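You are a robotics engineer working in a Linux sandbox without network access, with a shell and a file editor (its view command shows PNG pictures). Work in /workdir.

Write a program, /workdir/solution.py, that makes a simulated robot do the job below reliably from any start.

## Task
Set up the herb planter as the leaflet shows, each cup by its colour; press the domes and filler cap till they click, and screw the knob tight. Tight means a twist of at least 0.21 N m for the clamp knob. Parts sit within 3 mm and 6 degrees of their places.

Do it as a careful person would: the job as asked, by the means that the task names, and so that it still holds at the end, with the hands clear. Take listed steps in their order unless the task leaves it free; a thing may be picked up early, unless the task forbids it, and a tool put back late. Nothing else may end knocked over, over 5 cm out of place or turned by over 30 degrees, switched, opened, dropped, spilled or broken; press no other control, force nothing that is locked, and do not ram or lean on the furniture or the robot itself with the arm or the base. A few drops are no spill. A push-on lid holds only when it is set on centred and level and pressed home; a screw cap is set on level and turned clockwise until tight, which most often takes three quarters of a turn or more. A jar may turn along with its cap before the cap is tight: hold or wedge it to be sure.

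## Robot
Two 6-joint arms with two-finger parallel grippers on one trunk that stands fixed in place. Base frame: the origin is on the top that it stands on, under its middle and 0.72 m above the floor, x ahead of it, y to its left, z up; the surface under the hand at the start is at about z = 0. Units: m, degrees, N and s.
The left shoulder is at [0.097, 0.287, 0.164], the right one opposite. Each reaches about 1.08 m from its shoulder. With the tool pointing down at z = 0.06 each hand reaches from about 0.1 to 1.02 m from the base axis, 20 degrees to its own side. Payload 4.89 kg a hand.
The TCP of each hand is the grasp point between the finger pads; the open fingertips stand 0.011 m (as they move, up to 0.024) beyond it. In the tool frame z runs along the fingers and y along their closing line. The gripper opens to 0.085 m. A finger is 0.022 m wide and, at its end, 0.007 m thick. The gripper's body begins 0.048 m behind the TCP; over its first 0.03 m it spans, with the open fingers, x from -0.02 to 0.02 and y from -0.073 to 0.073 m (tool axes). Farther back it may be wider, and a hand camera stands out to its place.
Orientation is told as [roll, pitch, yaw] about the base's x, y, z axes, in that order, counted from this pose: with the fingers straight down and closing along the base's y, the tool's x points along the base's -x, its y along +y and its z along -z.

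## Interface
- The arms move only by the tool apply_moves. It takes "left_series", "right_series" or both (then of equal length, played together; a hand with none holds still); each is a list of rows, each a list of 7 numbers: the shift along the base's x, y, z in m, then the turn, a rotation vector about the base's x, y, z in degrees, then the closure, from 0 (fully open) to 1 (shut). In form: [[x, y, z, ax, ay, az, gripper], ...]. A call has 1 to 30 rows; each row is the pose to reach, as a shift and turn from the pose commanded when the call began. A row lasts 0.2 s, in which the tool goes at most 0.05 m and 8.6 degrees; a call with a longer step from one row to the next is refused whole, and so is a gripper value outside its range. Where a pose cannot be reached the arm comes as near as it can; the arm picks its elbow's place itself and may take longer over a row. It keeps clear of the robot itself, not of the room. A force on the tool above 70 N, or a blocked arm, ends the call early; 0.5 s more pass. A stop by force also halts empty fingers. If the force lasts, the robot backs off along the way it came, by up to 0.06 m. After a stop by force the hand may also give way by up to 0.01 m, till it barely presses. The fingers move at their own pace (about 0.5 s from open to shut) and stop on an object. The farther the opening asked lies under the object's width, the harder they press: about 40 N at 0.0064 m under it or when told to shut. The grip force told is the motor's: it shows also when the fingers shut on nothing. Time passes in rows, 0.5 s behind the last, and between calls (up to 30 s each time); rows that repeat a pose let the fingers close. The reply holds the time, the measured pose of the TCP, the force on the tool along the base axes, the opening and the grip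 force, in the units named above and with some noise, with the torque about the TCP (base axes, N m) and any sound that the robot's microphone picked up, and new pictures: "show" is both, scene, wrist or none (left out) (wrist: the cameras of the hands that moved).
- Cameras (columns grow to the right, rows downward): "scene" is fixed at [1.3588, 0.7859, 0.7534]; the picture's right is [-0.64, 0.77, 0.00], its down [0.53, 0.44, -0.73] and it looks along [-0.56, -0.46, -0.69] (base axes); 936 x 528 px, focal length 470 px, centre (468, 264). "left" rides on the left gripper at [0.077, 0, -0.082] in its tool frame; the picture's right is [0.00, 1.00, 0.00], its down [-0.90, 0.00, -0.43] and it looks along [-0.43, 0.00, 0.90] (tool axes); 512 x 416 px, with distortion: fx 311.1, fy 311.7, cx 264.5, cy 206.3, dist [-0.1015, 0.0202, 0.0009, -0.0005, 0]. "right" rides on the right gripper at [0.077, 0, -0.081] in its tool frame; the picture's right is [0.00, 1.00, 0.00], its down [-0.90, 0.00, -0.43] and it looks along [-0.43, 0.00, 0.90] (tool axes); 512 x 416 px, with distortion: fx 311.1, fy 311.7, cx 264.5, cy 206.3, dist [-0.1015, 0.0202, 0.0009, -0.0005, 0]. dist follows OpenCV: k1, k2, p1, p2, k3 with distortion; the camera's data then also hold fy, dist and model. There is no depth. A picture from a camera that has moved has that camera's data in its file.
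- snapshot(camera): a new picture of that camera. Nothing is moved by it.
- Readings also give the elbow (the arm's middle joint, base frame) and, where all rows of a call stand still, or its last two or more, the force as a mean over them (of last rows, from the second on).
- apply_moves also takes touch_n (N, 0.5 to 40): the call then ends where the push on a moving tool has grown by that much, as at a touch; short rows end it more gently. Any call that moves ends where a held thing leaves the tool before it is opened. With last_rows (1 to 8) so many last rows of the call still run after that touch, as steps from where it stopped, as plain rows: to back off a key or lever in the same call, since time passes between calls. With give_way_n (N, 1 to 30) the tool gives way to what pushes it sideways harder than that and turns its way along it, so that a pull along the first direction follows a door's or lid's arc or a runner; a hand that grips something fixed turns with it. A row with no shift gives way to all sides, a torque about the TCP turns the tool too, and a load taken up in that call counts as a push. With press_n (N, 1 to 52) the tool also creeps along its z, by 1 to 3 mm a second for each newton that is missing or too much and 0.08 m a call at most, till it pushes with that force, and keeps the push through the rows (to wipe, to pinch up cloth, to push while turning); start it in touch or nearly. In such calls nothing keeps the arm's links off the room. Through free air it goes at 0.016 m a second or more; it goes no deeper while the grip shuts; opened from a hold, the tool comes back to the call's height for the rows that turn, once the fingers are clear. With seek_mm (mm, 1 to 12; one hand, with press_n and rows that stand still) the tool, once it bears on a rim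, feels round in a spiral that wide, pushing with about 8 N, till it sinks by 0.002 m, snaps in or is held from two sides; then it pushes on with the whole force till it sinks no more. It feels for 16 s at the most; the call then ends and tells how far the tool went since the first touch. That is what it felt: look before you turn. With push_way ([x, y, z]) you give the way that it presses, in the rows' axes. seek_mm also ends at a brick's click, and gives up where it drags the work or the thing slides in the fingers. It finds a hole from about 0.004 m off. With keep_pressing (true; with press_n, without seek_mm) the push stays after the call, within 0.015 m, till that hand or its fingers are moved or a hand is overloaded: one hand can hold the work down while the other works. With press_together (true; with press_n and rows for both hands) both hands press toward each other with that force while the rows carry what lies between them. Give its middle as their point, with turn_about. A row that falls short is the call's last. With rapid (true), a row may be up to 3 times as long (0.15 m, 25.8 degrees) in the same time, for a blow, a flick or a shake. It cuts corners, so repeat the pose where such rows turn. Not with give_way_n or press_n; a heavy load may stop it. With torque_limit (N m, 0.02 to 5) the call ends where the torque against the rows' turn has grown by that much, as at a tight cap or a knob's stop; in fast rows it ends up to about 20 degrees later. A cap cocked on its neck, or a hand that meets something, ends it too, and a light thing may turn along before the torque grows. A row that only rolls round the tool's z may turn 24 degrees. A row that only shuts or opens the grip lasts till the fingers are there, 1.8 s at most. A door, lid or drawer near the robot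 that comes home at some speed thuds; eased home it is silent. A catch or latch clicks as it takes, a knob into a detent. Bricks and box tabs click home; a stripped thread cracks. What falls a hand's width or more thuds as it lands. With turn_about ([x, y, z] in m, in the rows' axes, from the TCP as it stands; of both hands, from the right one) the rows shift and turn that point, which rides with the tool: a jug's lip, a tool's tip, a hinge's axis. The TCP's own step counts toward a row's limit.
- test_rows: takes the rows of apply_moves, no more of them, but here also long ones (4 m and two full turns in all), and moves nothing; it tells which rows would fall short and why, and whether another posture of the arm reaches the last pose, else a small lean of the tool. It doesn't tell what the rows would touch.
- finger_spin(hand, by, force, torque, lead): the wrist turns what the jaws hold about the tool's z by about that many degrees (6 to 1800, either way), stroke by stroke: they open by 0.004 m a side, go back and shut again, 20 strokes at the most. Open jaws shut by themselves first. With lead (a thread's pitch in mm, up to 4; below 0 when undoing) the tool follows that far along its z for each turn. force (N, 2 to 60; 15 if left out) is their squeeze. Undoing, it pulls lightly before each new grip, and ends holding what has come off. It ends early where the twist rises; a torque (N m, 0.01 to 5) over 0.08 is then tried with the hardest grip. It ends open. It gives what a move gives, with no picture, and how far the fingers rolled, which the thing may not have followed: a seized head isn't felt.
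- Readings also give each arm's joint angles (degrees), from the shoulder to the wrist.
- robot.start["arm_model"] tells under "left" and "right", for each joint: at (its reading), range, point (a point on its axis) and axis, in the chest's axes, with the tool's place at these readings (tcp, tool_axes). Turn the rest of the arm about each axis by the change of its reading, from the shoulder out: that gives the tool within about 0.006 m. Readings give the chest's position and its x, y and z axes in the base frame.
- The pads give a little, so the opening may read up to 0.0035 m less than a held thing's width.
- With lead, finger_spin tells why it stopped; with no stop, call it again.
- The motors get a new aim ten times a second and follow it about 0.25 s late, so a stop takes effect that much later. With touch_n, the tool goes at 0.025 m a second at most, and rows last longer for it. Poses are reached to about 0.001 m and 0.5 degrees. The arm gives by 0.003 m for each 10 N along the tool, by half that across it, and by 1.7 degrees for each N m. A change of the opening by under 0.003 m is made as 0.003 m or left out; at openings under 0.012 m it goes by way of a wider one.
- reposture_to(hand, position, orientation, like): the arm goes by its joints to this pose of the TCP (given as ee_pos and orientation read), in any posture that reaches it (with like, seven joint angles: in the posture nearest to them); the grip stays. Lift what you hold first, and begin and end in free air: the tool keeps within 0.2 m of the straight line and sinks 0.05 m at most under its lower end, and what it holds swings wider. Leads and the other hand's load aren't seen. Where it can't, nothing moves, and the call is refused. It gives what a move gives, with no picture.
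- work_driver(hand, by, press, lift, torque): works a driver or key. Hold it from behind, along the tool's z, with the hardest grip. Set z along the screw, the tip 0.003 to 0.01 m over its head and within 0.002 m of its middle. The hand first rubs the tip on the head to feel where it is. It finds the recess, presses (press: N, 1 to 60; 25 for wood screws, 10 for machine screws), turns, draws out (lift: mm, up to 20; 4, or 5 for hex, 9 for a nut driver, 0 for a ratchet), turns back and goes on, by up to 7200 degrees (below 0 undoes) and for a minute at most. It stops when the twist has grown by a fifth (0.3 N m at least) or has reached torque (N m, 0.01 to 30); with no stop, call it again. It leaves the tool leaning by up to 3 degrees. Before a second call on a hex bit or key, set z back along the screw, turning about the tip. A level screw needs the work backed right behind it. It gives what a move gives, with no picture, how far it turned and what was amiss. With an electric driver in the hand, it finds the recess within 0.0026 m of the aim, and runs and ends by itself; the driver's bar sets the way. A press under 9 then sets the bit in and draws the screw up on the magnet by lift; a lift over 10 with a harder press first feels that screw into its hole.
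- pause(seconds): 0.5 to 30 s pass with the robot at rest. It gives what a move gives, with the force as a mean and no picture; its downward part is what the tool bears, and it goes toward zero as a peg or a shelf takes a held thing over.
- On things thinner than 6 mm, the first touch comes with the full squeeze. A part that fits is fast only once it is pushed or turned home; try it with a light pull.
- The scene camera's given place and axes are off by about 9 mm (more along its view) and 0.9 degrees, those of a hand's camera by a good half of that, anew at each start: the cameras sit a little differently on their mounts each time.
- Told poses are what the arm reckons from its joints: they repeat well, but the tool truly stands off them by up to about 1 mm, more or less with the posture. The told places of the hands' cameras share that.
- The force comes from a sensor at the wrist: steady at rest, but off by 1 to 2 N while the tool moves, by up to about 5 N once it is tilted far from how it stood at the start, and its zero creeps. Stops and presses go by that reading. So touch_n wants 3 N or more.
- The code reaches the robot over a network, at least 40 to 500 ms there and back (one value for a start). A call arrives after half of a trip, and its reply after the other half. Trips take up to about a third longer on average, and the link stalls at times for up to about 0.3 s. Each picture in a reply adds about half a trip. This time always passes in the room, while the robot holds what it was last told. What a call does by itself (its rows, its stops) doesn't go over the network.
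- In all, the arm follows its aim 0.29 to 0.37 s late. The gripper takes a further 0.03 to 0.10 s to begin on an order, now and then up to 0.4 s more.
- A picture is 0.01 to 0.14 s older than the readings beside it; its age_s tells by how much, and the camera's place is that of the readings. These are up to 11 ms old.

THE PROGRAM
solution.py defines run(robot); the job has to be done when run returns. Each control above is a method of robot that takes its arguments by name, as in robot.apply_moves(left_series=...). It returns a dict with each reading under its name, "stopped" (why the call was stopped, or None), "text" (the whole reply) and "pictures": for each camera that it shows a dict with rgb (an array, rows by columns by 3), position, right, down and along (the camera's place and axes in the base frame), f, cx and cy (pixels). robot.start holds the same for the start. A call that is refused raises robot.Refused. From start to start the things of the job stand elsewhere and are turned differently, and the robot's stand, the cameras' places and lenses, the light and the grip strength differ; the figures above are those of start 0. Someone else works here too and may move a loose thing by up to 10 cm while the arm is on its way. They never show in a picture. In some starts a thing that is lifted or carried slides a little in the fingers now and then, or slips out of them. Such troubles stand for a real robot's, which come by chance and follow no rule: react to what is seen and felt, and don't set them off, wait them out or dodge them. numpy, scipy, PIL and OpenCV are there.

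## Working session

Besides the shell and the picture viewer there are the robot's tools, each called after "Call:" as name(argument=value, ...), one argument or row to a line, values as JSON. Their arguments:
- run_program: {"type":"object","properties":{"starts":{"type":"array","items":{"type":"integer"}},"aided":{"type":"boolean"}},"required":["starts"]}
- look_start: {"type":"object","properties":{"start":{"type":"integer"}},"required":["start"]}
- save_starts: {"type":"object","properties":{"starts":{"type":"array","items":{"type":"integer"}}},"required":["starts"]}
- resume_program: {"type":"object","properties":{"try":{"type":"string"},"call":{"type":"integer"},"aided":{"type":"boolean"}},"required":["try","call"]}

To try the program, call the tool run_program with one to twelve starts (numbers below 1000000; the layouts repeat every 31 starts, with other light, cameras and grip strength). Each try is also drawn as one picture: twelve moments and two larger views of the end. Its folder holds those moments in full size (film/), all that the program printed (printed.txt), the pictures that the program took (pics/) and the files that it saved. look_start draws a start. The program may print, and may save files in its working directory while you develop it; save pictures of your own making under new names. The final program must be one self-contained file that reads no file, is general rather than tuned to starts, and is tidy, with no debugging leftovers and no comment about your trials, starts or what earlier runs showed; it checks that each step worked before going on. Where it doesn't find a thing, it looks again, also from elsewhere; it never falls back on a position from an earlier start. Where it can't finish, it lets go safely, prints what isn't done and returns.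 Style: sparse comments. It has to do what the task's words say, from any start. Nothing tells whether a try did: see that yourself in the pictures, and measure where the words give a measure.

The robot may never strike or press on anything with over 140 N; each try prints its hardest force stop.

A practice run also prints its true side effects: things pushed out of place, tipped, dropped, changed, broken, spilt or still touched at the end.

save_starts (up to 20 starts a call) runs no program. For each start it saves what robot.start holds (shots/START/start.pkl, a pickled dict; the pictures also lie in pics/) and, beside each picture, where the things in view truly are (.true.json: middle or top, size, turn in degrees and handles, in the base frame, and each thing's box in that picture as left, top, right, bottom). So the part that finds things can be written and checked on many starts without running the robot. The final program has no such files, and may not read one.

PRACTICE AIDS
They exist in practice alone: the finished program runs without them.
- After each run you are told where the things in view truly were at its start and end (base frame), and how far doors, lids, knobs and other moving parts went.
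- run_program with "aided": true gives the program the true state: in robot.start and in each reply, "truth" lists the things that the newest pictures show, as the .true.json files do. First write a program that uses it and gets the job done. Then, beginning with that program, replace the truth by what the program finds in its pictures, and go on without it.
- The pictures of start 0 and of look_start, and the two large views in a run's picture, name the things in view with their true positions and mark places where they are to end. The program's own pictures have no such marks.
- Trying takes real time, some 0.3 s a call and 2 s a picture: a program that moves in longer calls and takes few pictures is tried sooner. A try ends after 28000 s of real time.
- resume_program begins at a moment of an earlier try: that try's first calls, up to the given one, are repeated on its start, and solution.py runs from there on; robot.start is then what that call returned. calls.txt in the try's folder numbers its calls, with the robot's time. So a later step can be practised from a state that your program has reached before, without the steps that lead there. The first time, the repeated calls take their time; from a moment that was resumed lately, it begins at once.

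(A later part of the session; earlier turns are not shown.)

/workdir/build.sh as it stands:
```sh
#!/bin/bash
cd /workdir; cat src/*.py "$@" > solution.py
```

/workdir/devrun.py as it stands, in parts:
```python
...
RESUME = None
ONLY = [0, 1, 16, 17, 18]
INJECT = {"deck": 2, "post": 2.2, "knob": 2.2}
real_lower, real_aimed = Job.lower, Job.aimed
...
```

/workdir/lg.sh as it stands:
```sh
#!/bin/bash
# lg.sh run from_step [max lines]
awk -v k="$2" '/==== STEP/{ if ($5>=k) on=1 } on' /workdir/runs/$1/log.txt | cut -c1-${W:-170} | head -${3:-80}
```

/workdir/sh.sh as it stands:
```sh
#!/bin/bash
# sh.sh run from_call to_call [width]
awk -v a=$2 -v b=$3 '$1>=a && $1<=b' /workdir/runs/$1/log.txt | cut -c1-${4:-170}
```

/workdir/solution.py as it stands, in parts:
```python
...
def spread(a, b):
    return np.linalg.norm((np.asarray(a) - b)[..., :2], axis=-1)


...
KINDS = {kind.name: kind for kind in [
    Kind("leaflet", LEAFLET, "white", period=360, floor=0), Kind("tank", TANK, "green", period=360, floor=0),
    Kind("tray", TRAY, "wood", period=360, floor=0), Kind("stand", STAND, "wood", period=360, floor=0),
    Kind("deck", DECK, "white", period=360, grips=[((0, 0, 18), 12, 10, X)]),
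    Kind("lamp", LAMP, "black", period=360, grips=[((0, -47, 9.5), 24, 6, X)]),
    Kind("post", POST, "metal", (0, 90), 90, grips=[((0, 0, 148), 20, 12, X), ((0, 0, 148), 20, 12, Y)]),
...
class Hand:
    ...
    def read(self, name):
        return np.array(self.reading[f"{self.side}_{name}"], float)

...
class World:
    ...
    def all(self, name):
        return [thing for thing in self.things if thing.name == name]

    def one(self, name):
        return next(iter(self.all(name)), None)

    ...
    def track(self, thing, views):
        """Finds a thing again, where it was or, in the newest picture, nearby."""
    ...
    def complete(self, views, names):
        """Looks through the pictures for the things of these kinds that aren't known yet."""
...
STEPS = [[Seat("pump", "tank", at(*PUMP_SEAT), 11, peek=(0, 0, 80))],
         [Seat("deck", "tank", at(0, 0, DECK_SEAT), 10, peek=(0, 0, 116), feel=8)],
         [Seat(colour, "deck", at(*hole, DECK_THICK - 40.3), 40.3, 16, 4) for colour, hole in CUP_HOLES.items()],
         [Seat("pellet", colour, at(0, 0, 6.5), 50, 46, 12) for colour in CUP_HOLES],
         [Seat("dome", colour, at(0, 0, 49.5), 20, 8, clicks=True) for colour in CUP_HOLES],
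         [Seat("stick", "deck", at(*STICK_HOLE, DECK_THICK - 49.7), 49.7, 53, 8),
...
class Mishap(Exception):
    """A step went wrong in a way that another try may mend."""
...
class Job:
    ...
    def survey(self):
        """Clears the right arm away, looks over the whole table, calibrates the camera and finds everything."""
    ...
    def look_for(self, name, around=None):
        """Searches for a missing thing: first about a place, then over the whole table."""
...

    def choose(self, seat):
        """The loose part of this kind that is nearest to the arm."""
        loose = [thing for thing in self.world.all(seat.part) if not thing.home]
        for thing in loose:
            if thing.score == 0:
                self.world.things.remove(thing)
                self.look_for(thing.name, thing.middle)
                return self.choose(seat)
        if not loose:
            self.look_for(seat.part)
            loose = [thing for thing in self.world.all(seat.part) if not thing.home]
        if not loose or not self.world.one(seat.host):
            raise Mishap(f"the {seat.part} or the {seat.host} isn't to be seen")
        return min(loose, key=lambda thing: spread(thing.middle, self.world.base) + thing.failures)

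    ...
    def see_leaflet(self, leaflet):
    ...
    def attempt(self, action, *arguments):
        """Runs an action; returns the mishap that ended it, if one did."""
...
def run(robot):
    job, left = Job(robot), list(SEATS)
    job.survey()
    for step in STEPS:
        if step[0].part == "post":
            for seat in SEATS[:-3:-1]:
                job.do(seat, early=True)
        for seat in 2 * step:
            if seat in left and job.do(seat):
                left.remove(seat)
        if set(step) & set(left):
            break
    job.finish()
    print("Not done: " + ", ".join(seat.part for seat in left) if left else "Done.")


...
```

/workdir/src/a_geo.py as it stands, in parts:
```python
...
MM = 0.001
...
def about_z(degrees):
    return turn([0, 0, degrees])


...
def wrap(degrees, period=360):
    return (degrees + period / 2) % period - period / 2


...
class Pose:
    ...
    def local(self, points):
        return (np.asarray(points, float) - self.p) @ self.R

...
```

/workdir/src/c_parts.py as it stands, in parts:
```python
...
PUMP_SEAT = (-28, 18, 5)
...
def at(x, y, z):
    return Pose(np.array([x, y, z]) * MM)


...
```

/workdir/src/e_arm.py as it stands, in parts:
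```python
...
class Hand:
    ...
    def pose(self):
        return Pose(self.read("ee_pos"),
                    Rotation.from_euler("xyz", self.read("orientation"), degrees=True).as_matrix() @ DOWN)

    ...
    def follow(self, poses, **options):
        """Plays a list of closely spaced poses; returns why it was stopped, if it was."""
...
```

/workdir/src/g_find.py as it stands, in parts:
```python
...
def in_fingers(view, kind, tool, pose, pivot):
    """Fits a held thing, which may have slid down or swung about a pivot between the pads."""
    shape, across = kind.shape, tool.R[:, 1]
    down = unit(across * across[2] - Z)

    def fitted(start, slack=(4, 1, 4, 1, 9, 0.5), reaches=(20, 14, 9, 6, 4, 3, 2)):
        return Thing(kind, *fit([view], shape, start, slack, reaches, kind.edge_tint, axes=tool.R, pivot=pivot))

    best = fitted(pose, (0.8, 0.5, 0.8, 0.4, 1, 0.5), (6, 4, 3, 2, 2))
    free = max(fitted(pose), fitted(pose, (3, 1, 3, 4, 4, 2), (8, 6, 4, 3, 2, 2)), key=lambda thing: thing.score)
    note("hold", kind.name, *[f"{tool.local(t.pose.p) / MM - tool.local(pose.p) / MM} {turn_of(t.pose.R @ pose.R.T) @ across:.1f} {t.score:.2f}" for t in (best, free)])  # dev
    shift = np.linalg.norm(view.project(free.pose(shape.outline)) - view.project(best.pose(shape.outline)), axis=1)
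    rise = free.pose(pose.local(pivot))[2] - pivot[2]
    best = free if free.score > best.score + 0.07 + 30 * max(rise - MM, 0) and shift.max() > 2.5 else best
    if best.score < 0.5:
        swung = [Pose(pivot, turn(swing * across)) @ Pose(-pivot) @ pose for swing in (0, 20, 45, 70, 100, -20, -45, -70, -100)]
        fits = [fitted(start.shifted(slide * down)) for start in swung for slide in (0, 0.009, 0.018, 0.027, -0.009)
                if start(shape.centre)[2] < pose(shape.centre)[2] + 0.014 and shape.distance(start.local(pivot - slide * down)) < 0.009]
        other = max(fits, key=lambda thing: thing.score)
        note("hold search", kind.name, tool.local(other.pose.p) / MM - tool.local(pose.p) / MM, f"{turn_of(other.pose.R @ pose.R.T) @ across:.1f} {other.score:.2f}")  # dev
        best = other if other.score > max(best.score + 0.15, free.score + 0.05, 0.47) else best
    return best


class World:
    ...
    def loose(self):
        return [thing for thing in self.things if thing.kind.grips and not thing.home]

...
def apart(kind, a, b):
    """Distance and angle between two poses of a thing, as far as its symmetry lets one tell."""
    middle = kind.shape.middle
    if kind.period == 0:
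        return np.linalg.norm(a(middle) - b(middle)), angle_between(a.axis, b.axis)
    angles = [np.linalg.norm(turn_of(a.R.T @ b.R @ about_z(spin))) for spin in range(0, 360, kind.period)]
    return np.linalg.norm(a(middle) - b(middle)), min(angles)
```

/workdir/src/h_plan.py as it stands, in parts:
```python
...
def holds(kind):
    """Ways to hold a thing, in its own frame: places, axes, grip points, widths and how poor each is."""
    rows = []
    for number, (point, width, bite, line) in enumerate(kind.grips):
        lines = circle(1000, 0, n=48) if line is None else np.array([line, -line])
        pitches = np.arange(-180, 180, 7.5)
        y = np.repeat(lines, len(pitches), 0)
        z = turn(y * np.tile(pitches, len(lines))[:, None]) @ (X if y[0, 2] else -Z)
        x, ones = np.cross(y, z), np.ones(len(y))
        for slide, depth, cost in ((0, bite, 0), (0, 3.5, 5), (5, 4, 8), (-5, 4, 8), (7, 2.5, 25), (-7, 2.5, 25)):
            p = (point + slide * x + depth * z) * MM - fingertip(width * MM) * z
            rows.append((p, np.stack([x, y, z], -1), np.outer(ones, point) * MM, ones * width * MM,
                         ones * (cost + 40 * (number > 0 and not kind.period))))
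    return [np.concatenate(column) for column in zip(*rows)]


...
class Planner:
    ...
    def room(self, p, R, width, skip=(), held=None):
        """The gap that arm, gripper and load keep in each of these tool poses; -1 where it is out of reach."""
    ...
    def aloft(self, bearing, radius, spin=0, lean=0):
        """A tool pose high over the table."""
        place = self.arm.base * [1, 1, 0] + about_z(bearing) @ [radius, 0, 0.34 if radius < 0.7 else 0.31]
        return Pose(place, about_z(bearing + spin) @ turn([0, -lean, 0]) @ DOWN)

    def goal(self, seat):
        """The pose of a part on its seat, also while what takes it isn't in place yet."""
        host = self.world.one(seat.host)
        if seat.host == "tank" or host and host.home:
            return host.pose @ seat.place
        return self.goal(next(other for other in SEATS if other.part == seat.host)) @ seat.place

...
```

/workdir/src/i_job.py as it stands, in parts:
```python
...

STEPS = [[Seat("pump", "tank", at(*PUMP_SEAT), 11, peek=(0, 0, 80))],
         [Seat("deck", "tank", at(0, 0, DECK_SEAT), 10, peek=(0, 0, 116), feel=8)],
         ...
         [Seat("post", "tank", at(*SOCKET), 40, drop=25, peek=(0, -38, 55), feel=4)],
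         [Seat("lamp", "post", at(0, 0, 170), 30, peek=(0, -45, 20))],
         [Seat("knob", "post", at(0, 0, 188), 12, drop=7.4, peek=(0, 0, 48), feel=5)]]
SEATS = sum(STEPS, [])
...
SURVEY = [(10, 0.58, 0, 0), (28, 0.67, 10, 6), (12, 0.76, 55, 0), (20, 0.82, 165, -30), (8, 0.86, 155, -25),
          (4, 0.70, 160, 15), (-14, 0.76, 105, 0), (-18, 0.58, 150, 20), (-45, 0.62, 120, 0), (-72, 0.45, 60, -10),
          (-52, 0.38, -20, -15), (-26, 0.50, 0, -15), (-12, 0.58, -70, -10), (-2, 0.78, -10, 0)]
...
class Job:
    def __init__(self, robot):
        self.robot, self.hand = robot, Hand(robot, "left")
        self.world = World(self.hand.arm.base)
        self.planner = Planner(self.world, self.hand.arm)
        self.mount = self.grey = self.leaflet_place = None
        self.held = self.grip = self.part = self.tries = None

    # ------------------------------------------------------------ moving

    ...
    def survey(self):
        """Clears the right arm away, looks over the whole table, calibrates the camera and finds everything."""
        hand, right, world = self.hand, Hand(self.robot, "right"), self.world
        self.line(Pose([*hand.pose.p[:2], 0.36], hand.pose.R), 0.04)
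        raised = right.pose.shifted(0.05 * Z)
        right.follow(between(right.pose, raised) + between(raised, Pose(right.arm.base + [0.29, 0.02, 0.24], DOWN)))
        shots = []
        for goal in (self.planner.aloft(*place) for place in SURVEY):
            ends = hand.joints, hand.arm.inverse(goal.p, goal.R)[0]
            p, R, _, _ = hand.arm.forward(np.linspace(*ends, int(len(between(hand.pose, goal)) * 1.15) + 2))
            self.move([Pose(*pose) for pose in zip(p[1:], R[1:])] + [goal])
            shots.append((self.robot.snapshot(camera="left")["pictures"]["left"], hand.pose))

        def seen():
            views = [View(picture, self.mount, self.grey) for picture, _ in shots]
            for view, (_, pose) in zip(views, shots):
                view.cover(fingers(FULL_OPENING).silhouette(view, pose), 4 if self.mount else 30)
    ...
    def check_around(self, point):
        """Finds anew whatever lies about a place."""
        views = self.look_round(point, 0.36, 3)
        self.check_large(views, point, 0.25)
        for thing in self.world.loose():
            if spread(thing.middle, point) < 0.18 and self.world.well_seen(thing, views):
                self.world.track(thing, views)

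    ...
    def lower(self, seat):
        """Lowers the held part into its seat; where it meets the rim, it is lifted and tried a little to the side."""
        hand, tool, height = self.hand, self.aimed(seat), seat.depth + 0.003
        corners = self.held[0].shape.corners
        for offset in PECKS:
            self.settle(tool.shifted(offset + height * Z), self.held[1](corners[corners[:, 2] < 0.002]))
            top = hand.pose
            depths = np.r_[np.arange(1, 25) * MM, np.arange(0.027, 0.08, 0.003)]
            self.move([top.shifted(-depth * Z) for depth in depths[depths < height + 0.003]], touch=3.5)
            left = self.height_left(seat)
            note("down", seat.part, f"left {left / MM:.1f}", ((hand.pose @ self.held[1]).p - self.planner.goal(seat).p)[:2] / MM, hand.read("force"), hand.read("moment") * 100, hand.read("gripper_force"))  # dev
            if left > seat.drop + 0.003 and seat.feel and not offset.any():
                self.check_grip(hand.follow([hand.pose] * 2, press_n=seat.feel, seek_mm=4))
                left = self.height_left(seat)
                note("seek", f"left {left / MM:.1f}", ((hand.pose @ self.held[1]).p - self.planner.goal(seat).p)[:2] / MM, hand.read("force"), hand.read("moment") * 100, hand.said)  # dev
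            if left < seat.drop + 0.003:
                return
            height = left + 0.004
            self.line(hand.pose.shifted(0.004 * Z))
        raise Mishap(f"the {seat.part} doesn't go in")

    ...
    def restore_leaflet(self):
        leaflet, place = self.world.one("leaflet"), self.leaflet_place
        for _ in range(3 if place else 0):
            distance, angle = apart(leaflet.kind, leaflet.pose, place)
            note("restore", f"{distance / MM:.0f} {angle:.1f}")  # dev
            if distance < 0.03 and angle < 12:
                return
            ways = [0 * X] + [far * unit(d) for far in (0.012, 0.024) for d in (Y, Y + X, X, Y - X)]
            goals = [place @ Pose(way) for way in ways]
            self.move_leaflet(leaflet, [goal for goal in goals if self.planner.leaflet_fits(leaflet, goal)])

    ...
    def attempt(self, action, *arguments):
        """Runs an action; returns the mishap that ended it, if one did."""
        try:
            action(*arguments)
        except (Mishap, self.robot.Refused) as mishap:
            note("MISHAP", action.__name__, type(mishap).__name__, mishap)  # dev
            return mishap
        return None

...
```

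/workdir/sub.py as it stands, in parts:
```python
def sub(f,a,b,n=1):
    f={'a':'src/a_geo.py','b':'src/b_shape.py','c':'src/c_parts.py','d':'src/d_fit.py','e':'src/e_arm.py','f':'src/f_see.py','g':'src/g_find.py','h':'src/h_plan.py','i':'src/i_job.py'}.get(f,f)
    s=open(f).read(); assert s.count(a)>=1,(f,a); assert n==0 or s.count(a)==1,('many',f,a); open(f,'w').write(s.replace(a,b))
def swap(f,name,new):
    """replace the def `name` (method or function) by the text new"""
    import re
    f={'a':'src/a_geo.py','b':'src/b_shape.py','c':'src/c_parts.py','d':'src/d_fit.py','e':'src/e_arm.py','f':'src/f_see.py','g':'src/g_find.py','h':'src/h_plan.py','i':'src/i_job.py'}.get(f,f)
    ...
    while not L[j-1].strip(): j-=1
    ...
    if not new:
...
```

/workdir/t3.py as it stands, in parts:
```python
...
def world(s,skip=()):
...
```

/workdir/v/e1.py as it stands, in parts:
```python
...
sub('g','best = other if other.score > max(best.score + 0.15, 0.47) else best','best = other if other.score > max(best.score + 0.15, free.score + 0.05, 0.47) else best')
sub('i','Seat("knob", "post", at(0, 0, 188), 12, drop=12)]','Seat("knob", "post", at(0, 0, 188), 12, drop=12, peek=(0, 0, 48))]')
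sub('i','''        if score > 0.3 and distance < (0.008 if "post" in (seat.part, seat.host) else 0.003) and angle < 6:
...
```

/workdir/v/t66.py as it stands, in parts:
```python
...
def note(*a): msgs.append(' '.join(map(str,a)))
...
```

```bash
cd /workdir && python - <<'E'
from sub import *
sub('g','''    rise = free.pose(pose.local(pivot))[2] - pivot[2]
    best = free if free.score > best.score + 0.07 + 30 * max(rise - MM, 0) and shift.max() > 2.5 else best
''','''    rise = free.pose(pose.local(pivot))[2] - pivot[2]
    if free.score > best.score + (0.07 if shift.max() > 2.5 else 0.2) + 30 * max(rise - MM, 0):
        best = free
''')
sub('h','''        x, ones = np.cross(y, z), np.ones(len(y))
''','''        x, ones = np.cross(y, z), np.ones(len(y))
        blind = x[:, :2] @ point[:2] > 1  # The camera would be on the far side from the seat.
''')
sub('h','''                         ones * (cost + 40 * (number > 0 and not kind.period))))''','''                         cost + 30 * blind + 40 * (number > 0 and not kind.period)))''')
sub('i','''at(*PUMP_SEAT), 11, peek=(0, 0, 80))''','''at(*PUMP_SEAT), 11, drop=3, peek=(0, 0, 80), feel=5)''')
sub('i','''30, peek=(0, -45, 20))''','''30, drop=5, peek=(0, -45, 20))''')
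sub('i''',''', peek=(0, 0, 48), feel=5)''',''', peek=(0, 0, 48))''')
E
(python tfind.py $(seq 2 17) > v/tf_a.txt 2>&1 &) ; (python tfind.py $(seq 18 31) 34 42 > v/tf_b.txt 2>&1 &); W=200 ./lg.sh 018_start160 0 400 | grep -iE "leaflet|restore|make_way|stopped [^t]|MISHAP|STEP"; sed -n 1,95p src/a_geo.py
```

```text
30 46s ==== STEP 0 pump cpu 35
32 79s MISHAP advance NoWay 
33 81s make_way leaflet
33 81s leaflet_goals ['pump'] [(-1, array([28.3, 28.3, -0. ])), (-1, array([40., -0., -0.])), (-1, array([49.5, 49.5, -0. ]))]
33 81s move_leaflet -0.016 [28.3 28.3 -0. ]
37 95s leaflet True [ 2.1 -0.6 -0. ] -0.2011734692373821 0.7508353614245818
40 103s leaflet grip 0.0027 [-0.7  3.3 -0.9] [-0.3  0.   0.2]
41 106s leaflet carried 0.0027 [-0.6  2.7 -3.6] [-0.2  0.1  0.2]
48 115s leaflet True [20.2 24.6 -0. ] -0.4104111974428122 0.8167106080301293
83 181s ==== STEP 1 deck cpu 46
99 217s seek left -0.5 [-2.   0.4] [-0.7 -0.2  2.6] [-12.  -2.  -2.] the left tool went since the first touch: [-0.0012, 0.002, -0.0085] stopped in row 2 (left hand): it sank and bears again, or is he
102 220s ==== STEP 15.5 knob cpu 47
116 246s ==== STEP 15.5 lamp cpu 49
116 246s ==== STEP 16 post cpu 50
134 287s seek left 0.2 [ 0.8 -0.4] [0.  0.2 0.1] [-1. -3.  1.] the left tool went since the first touch: [0.0021, 0.0016, -0.04] stopped in row 2 (left hand): it sank and bears again, or is held from 
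137 290s ==== STEP 17 lamp cpu 51
158 328s ==== STEP 18 knob cpu 53
188 559s twist {} -2.6 [-12.  -3.  16.] [-0.7  1.5 -0.2] stopped in row 7 (left hand): the torque grew by the amount asked; the commanded pose is now the measured one
190 562s restore 68 0.4
190 562s move_leaflet 0 [-35.7 -31.5   0. ]
194 567s leaflet True [ 4.8 19.  -0. ] 5.95697001593004 0.7964999396320838
197 576s leaflet grip 0.0027 [-0.2  3.2 -0.7] [-0.4  0.   0.1]
198 578s leaflet carried 0.0027 [ 5.7 11.9 -2.1] [-0.2  0.1 -0. ]
205 588s leaflet True [ 5.2  7.6 -0. ] -0.9998142120668732 0.7465696977189387
205 588s restore 35 1.0
205 588s move_leaflet 0 [-9.  -1.8  0. ]
209 593s leaflet True [0.6 0.6 0. ] -0.01876158210294676 0.7944241268098821
212 599s leaflet grip 0.0033 [-1.1  4.1 -0.9] [-0.5 -0.1  0.2]
213 601s leaflet carried 0.0027 [ 4.2 11.3 -2.7] [-0.3  0.1 -0.1]
220 611s leaflet True [ 5.2  8.7 -0. ] -0.8482189581092001 0.7749106183330897
220 611s restore 35 0.8
220 611s move_leaflet 0 [-9.8 -2.6  0. ]
224 615s leaflet True [0.2 0.4 0. ] 0.01669094246642544 0.788109761506682
227 621s leaflet grip 0.0027 [-0.1  4.4 -0.9] [-0.4  0.1  0.2]
228 623s leaflet carried 0.0027 [ 5.1 11.3 -2.5] [-0.2  0.1 -0. ]
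235 633s leaflet True [ 4.8  9.5 -0. ] -0.9828483440801818 0.793912619055639
"""Assembles the herb planter: pump, deck, cups, pellets, domes, stick, cap, post, lamp, knob."""
import contextlib
import heapq
import itertools
import re

import cv2
import numpy as np
from scipy import ndimage
from scipy.optimize import linprog
from scipy.spatial import ConvexHull
from scipy.spatial.transform import Rotation

MM = 0.001
X, Y, Z = np.eye(3)
DOWN = np.diag([-1.0, 1.0, -1.0])

# Hue and its half-width, then the ranges of saturation and log brightness, all relative to the table's grey.
TINTS = {"blue": (-133, 20, 0.14, 9, -9, 9), "purple": (-80, 28, 0.11, 9, -9, 9), "yellow": (47, 16, 0.28, 9, -9, 9),
         "orange": (16, 10, 0.32, 9, -9, 9), "red": (0, 8, 0.2, 9, -1.3, 9), "teal": (180, 22, 0.1, 9, -9, 9),
         "lime": (120, 22, 0.17, 9, -1.1, 9), "green": (115, 36, 0.05, 0.21, -9, 9),
         "brown": (19, 10, 0.11, 0.33, -9, -0.25), "wood": (33, 13, 0.11, 0.28, -0.8, 9)}


# ---------------------------------------------------------------- geometry

def unit(v):
    v = np.asarray(v, float)
    return v / (np.linalg.norm(v) + 1e-12)


def turn(vector):
    return Rotation.from_rotvec(vector, degrees=True).as_matrix()


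def turn_of(matrix):
    return Rotation.from_matrix(matrix).as_rotvec(degrees=True)


def about_z(degrees):
    return turn([0, 0, degrees])


def angle_between(a, b):
    return np.degrees(np.arccos(np.clip(unit(a) @ unit(b), -1, 1)))


def align(a, b):
    """The shortest rotation that takes direction a to b."""
    axis = np.cross(a, b)
    if np.linalg.norm(axis) < 1e-9:
        axis = np.cross(a, [0.36, 0.48, 0.8])
    return turn(unit(axis) * angle_between(a, b))


def heading(v):
    return np.degrees(np.arctan2(v[1], v[0]))


def wrap(degrees, period=360):
    return (degrees + period / 2) % period - period / 2


def spread(a, b):
    return np.linalg.norm((np.asarray(a) - b)[..., :2], axis=-1)


class Pose:
    def __init__(self, p=(0, 0, 0), R=np.eye(3)):
        self.p, self.R = np.array(p, float), np.array(R, float)

    def __matmul__(self, other):
        return Pose(self.R @ other.p + self.p, self.R @ other.R)

    def __call__(self, points):
        return np.asarray(points, float) @ self.R.T + self.p

    def local(self, points):
        return (np.asarray(points, float) - self.p) @ self.R

    def shifted(self, d):
        return Pose(self.p + d, self.R)

    def nudged(self, step):
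        return self @ Pose(step[:3], Rotation.from_rotvec(step[3:]).as_matrix())

    def toward(self, other, t):
        return Pose(self.p + t * (other.p - self.p), turn(t * turn_of(other.R @ self.R.T)) @ self.R)

    @property
    def inv(self):
        return Pose(-self.R.T @ self.p, self.R.T)

    @property
    def axis(self):
```

```bash
cd /workdir && ./sh.sh 018_start143 200 262 160 | grep -v "stopped touch"; echo; ./sh.sh 018_start137 30 100 160 | grep -v "stopped touch"; echo;  ./sh.sh 018_start140 240 290 160 | grep -v "stopped touch"
```

```text
202 385s grip lamp tilt 2 direct True w 24.0/24.0 [-0.4  0.1 -0.6] [ 0.2 -0.4  1.4] 45.4
205 390s hold lamp [0.2 0.9 0.4] -0.7 0.57 [0.3 1.  1. ] -1.3 0.64
205 390s anchor deck [-0.5  0.2 -0. ] 0.11 0.19
205 390s anchor tank [-0.1  0.1  0. ] -0.10 0.27
205 390s host post [-1.   0.5 -0. ] -0.11 0.44
208 395s hold lamp [-0.1 -0.2  0.2] -0.3 0.59 [-0.5 -0.2  0.8] -0.5 0.57
210 398s hold lamp [ 0.  0. -0.] -0.2 0.59 [-0.2  0.1  0.3] -0.2 0.59
210 398s MISHAP advance Mishap the planter isn't where it was
211 401s resting [14]
213 406s hold lamp [-0.1  0.1 -0.3] 0.2 0.60 [-0.   0.1 -0.5] 0.4 0.61
215 411s aside lamp [595.  903.   -0.6] tilt 0 tool 1 [-0.1  0.3  0.6]
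219 416s sight lamp [-0.2 -0.3 -0.6] tilt 0 score 0.58
221 418s sight lamp [ 0.1  0.2 -0.1] tilt 0 score 0.53
224 425s grip lamp tilt 0 direct True w 24.0/24.0 [-0.1 -0.4  0.2] [-0.2 -1.   1.5] 44.7
227 432s hold lamp [-0.3  0.6  0.1] -0.2 0.63 [-0.4  0.5  0.2] -0.9 0.64
227 432s anchor deck [ 0.3 -0.2 -0.1] -0.08 0.94
227 432s host post [ 1.  -0.6  0. ] -0.01 0.71
230 435s hold lamp [0.1 0.  0.1] 0.1 0.68 [-0.5 -0.   0.3] -0.2 0.55
230 435s anchor deck [ 0.1 -0.1  0. ] 0.05 0.82
230 435s host post [0. 0. 0.] 0.00 0.00
235 447s down lamp left -1.0 [0.2 0.1] [ 0.1 -0.9  0.9] [22.  6.  2.] 44.7
238 450s confirm lamp [ 0.4 -0.4  0. ] tilt 0.9 yaw -0.0 0.48
238 450s ==== STEP 18 knob cpu 63
240 454s sight knob [-0.1  0.8 -0.1] tilt 0 score 0.80
242 457s sight knob [-0.1 -0.  -0. ] tilt 0 score 0.83
245 464s grip knob tilt 0 direct True w 29.6/29.8 [-0.2 -0.4  0.3] [-1.6 -0.6  3.4] 44.6
248 469s hold knob [0.5 0.1 0.4] 0.0 0.40 [0.6 0.7 0.8] 0.1 0.74
248 469s hold search knob [0.6 0.7 0.8] 0.1 0.74
248 469s anchor deck [ 0.  -0.1 -0.1] -0.03 0.79
248 469s host post [0.  0.2 0. ] 0.01 0.62
251 473s hold knob [0.4 0.3 0.3] 0.0 0.67 [0.5 0.5 0.5] 0.3 0.77
251 473s anchor deck [-0.4  0.3 -0.1] -0.08 0.82
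251 473s host post [0. 0. 0.] 0.00 0.00
251 473s inject [-2.1 -0.7  0. ] -0.0
256 479s down knob left 11.4 [-2.1 -1.1] [-0.1 -0.4  1.9] [ 4. -2.  2.] 45.1
257 497s seek left 6.5 [-0.2  1.8] [ 0.3 -2.   5.4] [-30. -22.   0.] the left tool went since the first touch: [0.0019, 0.0032, -0.0047]
259 541s spin 540.0 left 5.8 q 2 w 29.6 [  0. -11.   0.] [-0.3 -0.5  1. ] None
261 586s spin 1080.0 left 5.2 q 2 w 29.2 [10. -9. -1.] [-0.5 -0.9  0.7] None

30 56s mount [-2.7  3.7 -6. ] [] 23
30 56s ==== STEP 0 pump cpu 30
32 91s sight pump [ 0.1 -1.   0.3] tilt 0 score 0.68
34 94s sight pump [-0.1  1.   0. ] tilt 0 score 0.64
37 103s grip pump tilt 0 direct True w 43.9/44.0 [ 0.2 -0.1  0.5] [-1.   0.2  0. ] 31.7
39 106s stopped stopped in row 6 (left hand): the held thing left the tool; the commanded pose is now the measured one
39 106s MISHAP advance Slip the pump slipped out
47 119s look_for pump [(array([0.5, 0.2, 0. ]), np.float64(0.5893879138012568))]
49 127s track pump 0.48 [(array([-0.5, -0.4,  0. ]), 90, 0.49)]
49 127s sight pump [-0.6 -0.4  0. ] tilt 90 score 0.48
51 136s sight pump [ 0.2  0.1 -0. ] tilt 90 score 0.52
54 145s grip pump tilt 15 direct False w 43.9/44.0 [-0.4 -0.2  0.2] [-0.4 -0.4  0.7] 31.6
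55 147s resting [246, 250, 150]
57 153s hold pump [0.4 0.2 0.5] 0.5 0.78 [0.8 0.2 0.3] 1.4 0.80
59 158s aside pump [620.4 605.   16. ] tilt 90 tool 15 [ 0.1 -0.1 -0.2]
63 164s sight pump [ 0.1 -0.2  0.2] tilt 90 score 0.66
65 169s sight pump [-0.2  0.1  0. ] tilt 90 score 0.62
68 177s grip pump tilt 37 direct False w 43.9/44.0 [-0.4 -0.3  0.1] [-0.4 -0.3  1.5] 31.5
69 179s resting [2]
71 185s hold pump [-0.6 -0.1 -0.3] -0.1 0.62 [-0.9 -0.1 -0.1] -0.3 0.63
73 190s aside pump [684.9 579.9   0. ] tilt 0 tool 53 [0.3 0.1 0.3]
77 197s track pump 0.49 [(array([-1.4,  0.4, -0.3]), 0, 0.5)]
77 197s sight pump [-1.3  0.3 -0.3] tilt 0 score 0.49
79 205s sight pump [ 1.1 -0.1 -0. ] tilt 0 score 0.57
82 214s grip pump tilt 0 direct True w 43.9/44.0 [0.  0.2 0.1] [-0.8 -0.7 -0.2] 31.5
85 220s hold pump [-0.3  0.2 -0.4] 0.1 0.76 [-1.   0.2  0.5] -1.9 0.59
85 220s anchor tank [0.5 0.3 0. ] 0.00 0.86
88 224s hold pump [-0.  -0.1 -0.1] -0.1 0.73 [ 0.2 -0.1 -0.5] -0.4 0.75
88 224s anchor tank [ 0.   0.4 -0.2] -0.02 0.81
91 231s down pump left 1.4 [-0.1  0.3] [-0.2 -0.2  0.6] [ 2. -9. -1.] 31.5
94 234s confirm pump [0.2 0.2 0. ] tilt 0.3 yaw -0.1 0.72
94 234s ==== STEP 1 deck cpu 48
96 240s sight deck [ 0.   0.3 -0. ] tilt 0 score 0.91
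98 243s sight deck [ 0.   0.  -0.2] tilt 0 score 0.90

241 456s sight lamp [-0.3  0.5 -0.1] tilt 0 score 0.85
243 458s sight lamp [-0.   0.2  0.1] tilt 0 score 0.82
246 466s grip lamp tilt 0 direct True w 23.9/24.0 [ 0.2 -0.4  0.2] [-0.1  0.5  1.7] 31.0
247 467s heard: thud
247 467s stopped stopped in row 4 (left hand): the held thing left the tool; the commanded pose is now the measured one
247 467s MISHAP advance Slip the lamp slipped out
255 479s look_for lamp [(array([0.4, 0.1, 0. ]), np.float64(0.7681394864461952))]
257 482s sight lamp [ 0.1 -0.1 -0.1] tilt 0 score 0.85
259 484s sight lamp [0.  0.2 0.1] tilt 0 score 0.86
262 491s grip lamp tilt 0 direct True w 23.9/24.0 [-0.3 -0.4 -0.1] [ 0.3 -0.3 -0.2] 30.6
265 497s hold lamp [-0.3  0.1 -0.4] -0.2 0.46 [-3.2 -0.   1.7] -1.8 0.64
265 497s anchor deck [-0.3  0.2  0. ] 0.08 0.79
265 497s host post [0. 0. 0.] 0.00 0.00
268 500s hold lamp [-0.  -0.   0.4] 0.1 0.62 [-0.1 -0.   0.5] 0.1 0.62
268 500s anchor deck [ 0.1 -0.2  0. ] -0.08 0.87
268 500s host post [0. 0. 0.] 0.00 0.00
271 508s down lamp left 15.0 [-0.3  0.5] [-0.3  0.   0.8] [ 8. 11.  2.] 30.8
275 513s down lamp left 15.0 [1.3 0.6] [-0.4  0.3  0.3] [ 9.  7. -1.] 30.9
281 524s down lamp left -1.6 [-1.1  0.7] [0.2 0.  0.1] [15.  9. -2.] 30.3
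284 527s confirm lamp [ 1.6 -1.6 -0.8] tilt 1.1 yaw -1.1 0.45
284 527s ==== STEP 18 knob cpu 61
286 531s sight knob [-0.2  0.3 -0.2] tilt 0 score 0.73
288 534s sight knob [-0.  -0.1  0. ] tilt 0 score 0.81
```

```bash
cd /workdir && ./sh.sh 018_start143 137 204 160 | grep -v "stopped touch"; python lk.py 1.2 3 018_start143:200,205,208,210:tank,post,deck
```

```text
137 240s confirm pump [-0.4  0.5  0.4] tilt 0.6 yaw 0.2 0.65
137 240s ==== STEP 1 deck cpu 53
139 245s sight deck [-0.5 -0.2 -0.9] tilt 3 score 0.89
141 247s sight deck [ 0.  -0.   0.5] tilt 3 score 0.90
144 254s grip deck tilt 3 direct True w 12.0/12.0 [-0.4  0.3  0.5] [-0.2  0.2  1.2] 45.2
147 260s hold deck [-0.1  0.3 -0.3] 0.2 0.67 [-0.   0.4 -0.5] 0.3 0.69
147 260s anchor tank [ 0.2 -0.1  0.1] 0.10 0.89
150 264s hold deck [ 0.6  0.1 -0.4] 0.2 0.71 [ 0.7  0.2 -0.5] 0.3 0.72
150 264s anchor tank [ 0.1 -0.1 -0. ] 0.03 0.90
150 264s inject [2.  0.1 0. ] 0.15
155 271s down deck left 8.3 [1.9 0.2] [-0.3  0.   1.9] [-9.  3. -6.] 44.9
156 276s seek left 0.1 [-0. -1.] [-1.1 -0.3  2.3] [-10.  -7.  -4.] the left tool went since the first touch: [-0.0019, -0.0012, -0.008] stopped in row 2 (left h
159 278s confirm deck [-0.6 -0.5  0.1] tilt 0.0 yaw 0.2 0.86
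159 278s ==== STEP 15.5 knob cpu 55
161 284s sight knob [-0.1 -0.3  0. ] tilt 0 score 0.83
163 287s sight knob [-0.  -0.1 -0. ] tilt 0 score 0.86
166 294s grip knob tilt 15 direct False w 29.6/29.8 [-0.5  0.7  0.1] [-1.2  0.9  1. ] 44.4
167 295s resting [114, 117, 122, 14]
169 298s hold knob [-0.2  0.1 -0.1] 0.0 0.45 [-0.2  0.5  0.2] 1.3 0.60
169 298s hold search knob [-0.2  0.5  0.2] 1.3 0.60
171 303s aside knob [735.1 679.9   0. ] tilt 0 tool 15 [0.7 0.2 0.2]
173 306s ==== STEP 15.5 lamp cpu 57
173 306s ==== STEP 16 post cpu 58
176 314s sight post [0.  0.1 0. ] tilt 0 score 0.81
178 317s sight post [-0.   0.3 -0. ] tilt 0 score 0.82
181 324s grip post tilt 0 direct True w 20.0/20.0 [-0.1  0.4  0.1] [-0.5 -1.6  4. ] 44.9
184 329s hold post [ 0.2  0.2 -0.2] 0.1 0.73 [-0.6  0.5 -0.6] -0.3 0.78
184 329s anchor deck [-0.5 -1.1 -0. ] -0.12 0.85
184 329s host tank [-0.1  0.3  0. ] -0.00 0.73
186 332s inject [-2.1 -0.6  0. ] 0.0
191 340s down post left 35.6 [-1.1 -0.2] [ 1.2  0.  -0.1] [  9. -18.  -1.] 44.6
192 364s seek left 0.5 [-6.1  1.6] [-3.4 -4.6  4.5] [-31.   4. -11.] the left tool went since the first touch: [-0.0033, 0.0038, 0.0]
195 368s confirm post [-0.   0.2 -0. ] tilt 0.5 yaw 0.1 0.36
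195 368s ==== STEP 17 lamp cpu 59
197 374s track lamp 0.40 [(array([ 0.6, -0.3, -0.1]), 2, 0.4)]
197 374s sight lamp [ 0.6 -0.3  0. ] tilt 2 score 0.40
199 377s track lamp 0.40 [(array([-7.1,  7.3,  0. ]), 3, 0.26)]
199 377s sight lamp [-0.3  0.4 -0. ] tilt 2 score 0.40
202 385s grip lamp tilt 2 direct True w 24.0/24.0 [-0.4  0.1 -0.6] [ 0.2 -0.4  1.4] 45.4
```

View /workdir/v/m.png

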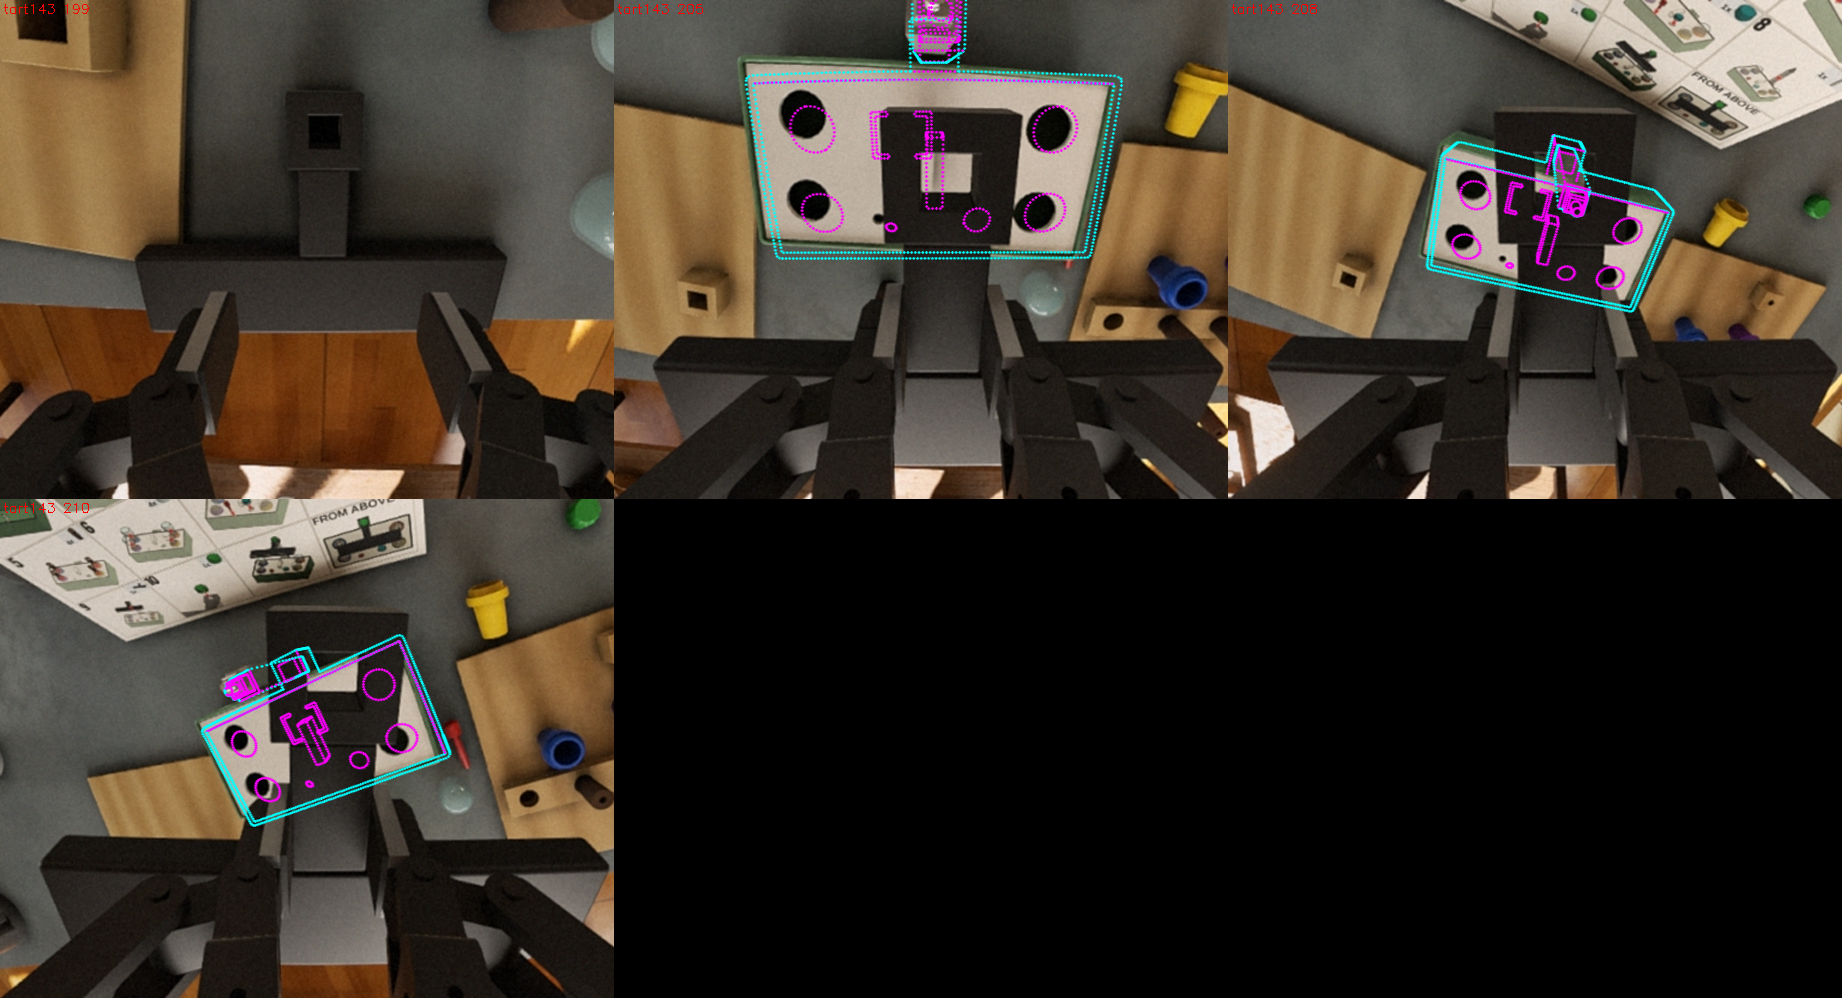

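```bash
cd /workdir && python - <<'E'
from sub import *
sub('i','''            if left > seat.drop + 0.003 and seat.feel and not offset.any():''','''            if seat.feel and left > seat.depth - 0.003 and not offset.any():''')
sub('i','''        for _ in range(3 if place else 0):
            distance, angle = apart(leaflet.kind, leaflet.pose, place)
            note("restore", f"{distance / MM:.0f} {angle:.1f}")  # dev
            if distance < 0.03 and angle < 12:''','''        for limit in (0.03, 0.039, 0.042) if place else ():
            distance, angle = apart(leaflet.kind, leaflet.pose, place)
            note("restore", f"{distance / MM:.0f} {angle:.1f}")  # dev
            if distance < limit and angle < 12:''')
sub('i','''        except (Mishap, self.robot.Refused) as mishap:
            note("MISHAP", action.__name__, type(mishap).__name__, mishap)  # dev
''','''        except Exception as mishap:  # Also a refused call or a fit that breaks down: the next try starts afresh.
            note("MISHAP", action.__name__, type(mishap).__name__, mishap, "" if isinstance(mishap, Mishap) else traceback.format_exc())  # dev
''')
sub('i','''        for goal in (self.planner.aloft(*place) for place in SURVEY):
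            if self.planner.room(goal.p, goal.R, self.hand.aperture) > 0.01:''','''        for goal in (self.planner.aloft(*place) for place in SURVEY + next(self.detours)):
            if self.planner.room(goal.p, goal.R, self.hand.aperture) > 0.01:''')
sub('i','''        self.held = self.grip = self.part = self.tries = None
''','''        self.held = self.grip = self.part = self.tries = None
        self.detours = itertools.cycle(np.array([(6, -0.03, -25, 0), (-6, -0.02, 15, 0), (0, 0, 0, 0)]))
''')
sub('i','''        for thing in self.world.loose():
            if not world.track''','''XX''',0) if 0 else None
E
grep -n "def look_for" -A26 src/i_job.py; cat v/tf_a.txt v/tf_b.txt
```

```text
161:    def look_for(self, name, around=None):
162-        """Searches for a missing thing: first about a place, then over the whole table."""
163-        world, kind, views = self.world, KINDS[name], []
164-        if around is not None:
165-            point = with_height(around[:2], world.ground(around[:2]))
166-            views = self.look_round(point, 0.4, 3)
167-            found = name == "post" and world.post_in_holder(views) or world.search(kind, views, point, 0.3)
168-            note("look_for", name, [(t.middle, t.score) for t in found])  # dev
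169-            if found and found[0].score > 0.42:
170-                world.things += found
171-                return
172-        for goal in (self.planner.aloft(*place) for place in SURVEY + next(self.detours)):
173-            if self.planner.room(goal.p, goal.R, self.hand.aperture) > 0.01:
174-                self.travel(goal)
175-                views.append(self.look())
176-        self.check_large(views, with_height(world.centre, 0), 1)
177-        for thing in world.loose():
178-            if not world.track(thing, views) or thing.score < 0.5 and thing.name == name:
179-                world.things.remove(thing)
180-        world.complete(views, KINDS)
181-
182-    def check_large(self, views, point, radius):
183-        """Follows the planter and the post, should they have been moved."""
184-        for thing in [self.world.anchor()] + [t for t in self.world.all("post") if not t.home]:
185-            if thing and thing.shape.distance(thing.pose.local(point)) < radius and self.world.well_seen(thing, views):
186-                self.world.track(thing, views)
187-
2 dz3.1 25s post0.71
3 dz1.2 26s post0.67
4 dz0.6 26s post0.75
18 dz0.5 26s post0.69
19 dz-0.0 31s post0.68
20 dz-1.1 24s post0.77
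```

```bash
cd /workdir && python - <<'E'
from sub import *
swap('i','choose','''    def choose(self, seat):
        """The loose part of this kind that is nearest to the arm."""
        def candidates():
            return [thing for thing in self.world.loose() if thing.name == seat.part]

        for lost in [thing for thing in candidates() if thing.score == 0]:
            self.world.things.remove(lost)
            self.look_for(lost.name, lost.middle)
        if not (candidates() and self.world.one("tank")):
            self.look_for(seat.part)
        if not (candidates() and self.world.one("tank")):
            raise Mishap(f"the {seat.part} or the tank isn't to be seen")
        return min(candidates(), key=lambda thing: spread(thing.middle, self.world.base) + thing.failures)
''')
sub('i','''        world.complete(views, KINDS)
        note("mount"''','''        world.complete(views, KINDS)
        for name in ("leaflet", "tank"):
            if not any(thing.score > 0.4 for thing in world.all(name)):
                self.look_for(name)
        note("mount"''')
sub('i','''        for thing in world.loose():
            if not world.track(thing, views) or thing.score < 0.5 and thing.name == name:
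                world.things.remove(thing)
''','''        for thing in [t for t in world.things if t in world.loose() or t.name == name and not t.home]:
            if not world.track(thing, views) or thing.score < 0.5 and thing.name == name:
                world.things.remove(thing)
''')
sub('i','''    job.survey()
    for step in STEPS:''','''    if job.attempt(job.survey) and job.attempt(job.survey):
        return print("Nothing is done: the table can't be made out.")
    for step in STEPS:''')
sub('devrun.py','''ONLY = [0, 1, 16, 17, 18]
INJECT = {"deck": 2, "post": 2.2, "knob": 2.2}''','''ONLY = None
INJECT = {}''')
E
./build.sh devrun.py; python -c "import ast;ast.parse(open('solution.py').read())"; python -m pyflakes solution.py | head; cat v/tf_a.txt v/tf_b.txt
```

```text
2 dz3.1 25s post0.71
3 dz1.2 26s post0.67
4 dz0.6 26s post0.75
5 dz3.0 32s post0.78 cap:tilt90
6 dz-0.7 29s post0.72 [dome [ 0  1 -3] t0/0 y0 0.75]
18 dz0.5 26s post0.69
19 dz-0.0 31s post0.68
20 dz-1.1 24s post0.77
21 dz-0.6 29s post0.75
22 dz0.7 27s post0.74
python3.13: No module named pyflakes
```

```bash
cd /workdir && python - <<'E'
from sub import *
sub('i','''        for name in ("leaflet", "tank"):
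            if not any(thing.score > 0.4 for thing in world.all(name)):
                self.look_for(name)
''','''        if not world.all("leaflet"):
            self.look_for("leaflet")
        for leaflet in world.all("leaflet"):
            if leaflet.score < 0.45:
                self.see_leaflet(leaflet)
''')
sub('i','''[t for t in world.things if t in world.loose() or t.name == name and not t.home]:''','''world.loose():''')
E
./build.sh devrun.py; cat > undefined.py <<'E'
# crude check for undefined and unused global names
import ast,sys,builtins,re
src=open(sys.argv[1]).read(); tree=ast.parse(src)
stores={n.id for n in ast.walk(tree) if isinstance(n,ast.Name) and not isinstance(n.ctx,ast.Load)}|{n.name for n in ast.walk(tree) if isinstance(n,(ast.FunctionDef,ast.ClassDef))}|{a.arg for a in ast.walk(tree) if isinstance(a,ast.arg)}|{(a.asname or a.name).split('.')[0] for n in ast.walk(tree) if isinstance(n,(ast.Import,ast.ImportFrom)) for a in n.names}|{h.name for h in ast.walk(tree) if isinstance(h,ast.ExceptHandler)}
loads={n.id for n in ast.walk(tree) if isinstance(n,ast.Name) and isinstance(n.ctx,ast.Load)}
attrs={n.attr for n in ast.walk(tree) if isinstance(n,ast.Attribute) and isinstance(n.ctx,ast.Load)}
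sattrs={n.attr for n in ast.walk(tree) if isinstance(n,ast.Attribute) and not isinstance(n.ctx,ast.Load)}
print('undefined',loads-stores-set(dir(builtins))); print('unused',{s for s in stores-loads-attrs if s and not s.startswith('_')}); print('unused attrs',sattrs-attrs)
print('long',[i+1 for i,l in enumerate(src.splitlines()) if len(l)>120 and '# dev' not in l][:30])
E
python undefined.py solution.py; sleep 400; cat v/tf_a.txt v/tf_b.txt
```

```text
undefined set()
unused {'sys', 'real_survey'}
unused attrs set()
long [230, 823, 825, 889, 905, 951, 1017, 1020, 1315, 1958, 2176, 2185, 2186, 2188, 2191, 2199, 2216]
2 dz3.1 25s post0.71
3 dz1.2 26s post0.67
4 dz0.6 26s post0.75
5 dz3.0 32s post0.78 cap:tilt90
6 dz-0.7 29s post0.72 [dome [ 0  1 -3] t0/0 y0 0.75]
7 dz-1.8 25s post0.76
8 dz-0.1 24s post0.70
9 dz0.3 28s post0.71
10 dz1.4 26s post0.77
11 dz0.8 33s post0.74
12 dz0.6 24s post0.77 cap:tilt90
13 dz3.4 28s post0.81
14 dz1.2 23s post0.81
15 dz-0.4 26s post0.74
16 dz2.6 31s post0.77
17 dz-0.6 28s post0.81
18 dz0.5 26s post0.69
19 dz-0.0 31s post0.68
20 dz-1.1 24s post0.77
21 dz-0.6 29s post0.75
22 dz0.7 27s post0.74
23 dz-1.4 28s post0.77
24 dz-0.8 26s post0.74
25 dz0.6 25s post0.82
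26 dz0.8 18s post0.72
27 dz0.3 26s stand:0.33 post0.76 [dome [ 1 -1 -4] t0/12 y0 0.71]
28 dz2.5 18s post0.73 cap:tilt90
29 dz2.1 21s post0.75
30 dz1.5 32s post0.68
31 dz-0.2 18s post0.68
34 dz-0.6 26s post0.76
42 dz-1.1 26s post0.76
```

```bash
cd /workdir && cat >> devrun.py <<'E'
real_screw = Job.screw
def probed(self):
    real_screw(self)
    start, centre, out = self.hand.pose, (self.hand.pose @ self.held[1]).p, []
    for k in range(12):
        here = self.hand.pose
        self.hand.follow([Pose(centre, about_z(-0.7)) @ Pose(-centre) @ here] * 3)
        out.append((round(float(wrap(self.hand.pose.yaw - start.yaw)), 1), float(self.hand.read("moment")[2])))
        if out[-1][1] > 0.27: break
    note("probe", out)
Job.screw = probed
E
./build.sh devrun.py
```

```text
(no output)
```

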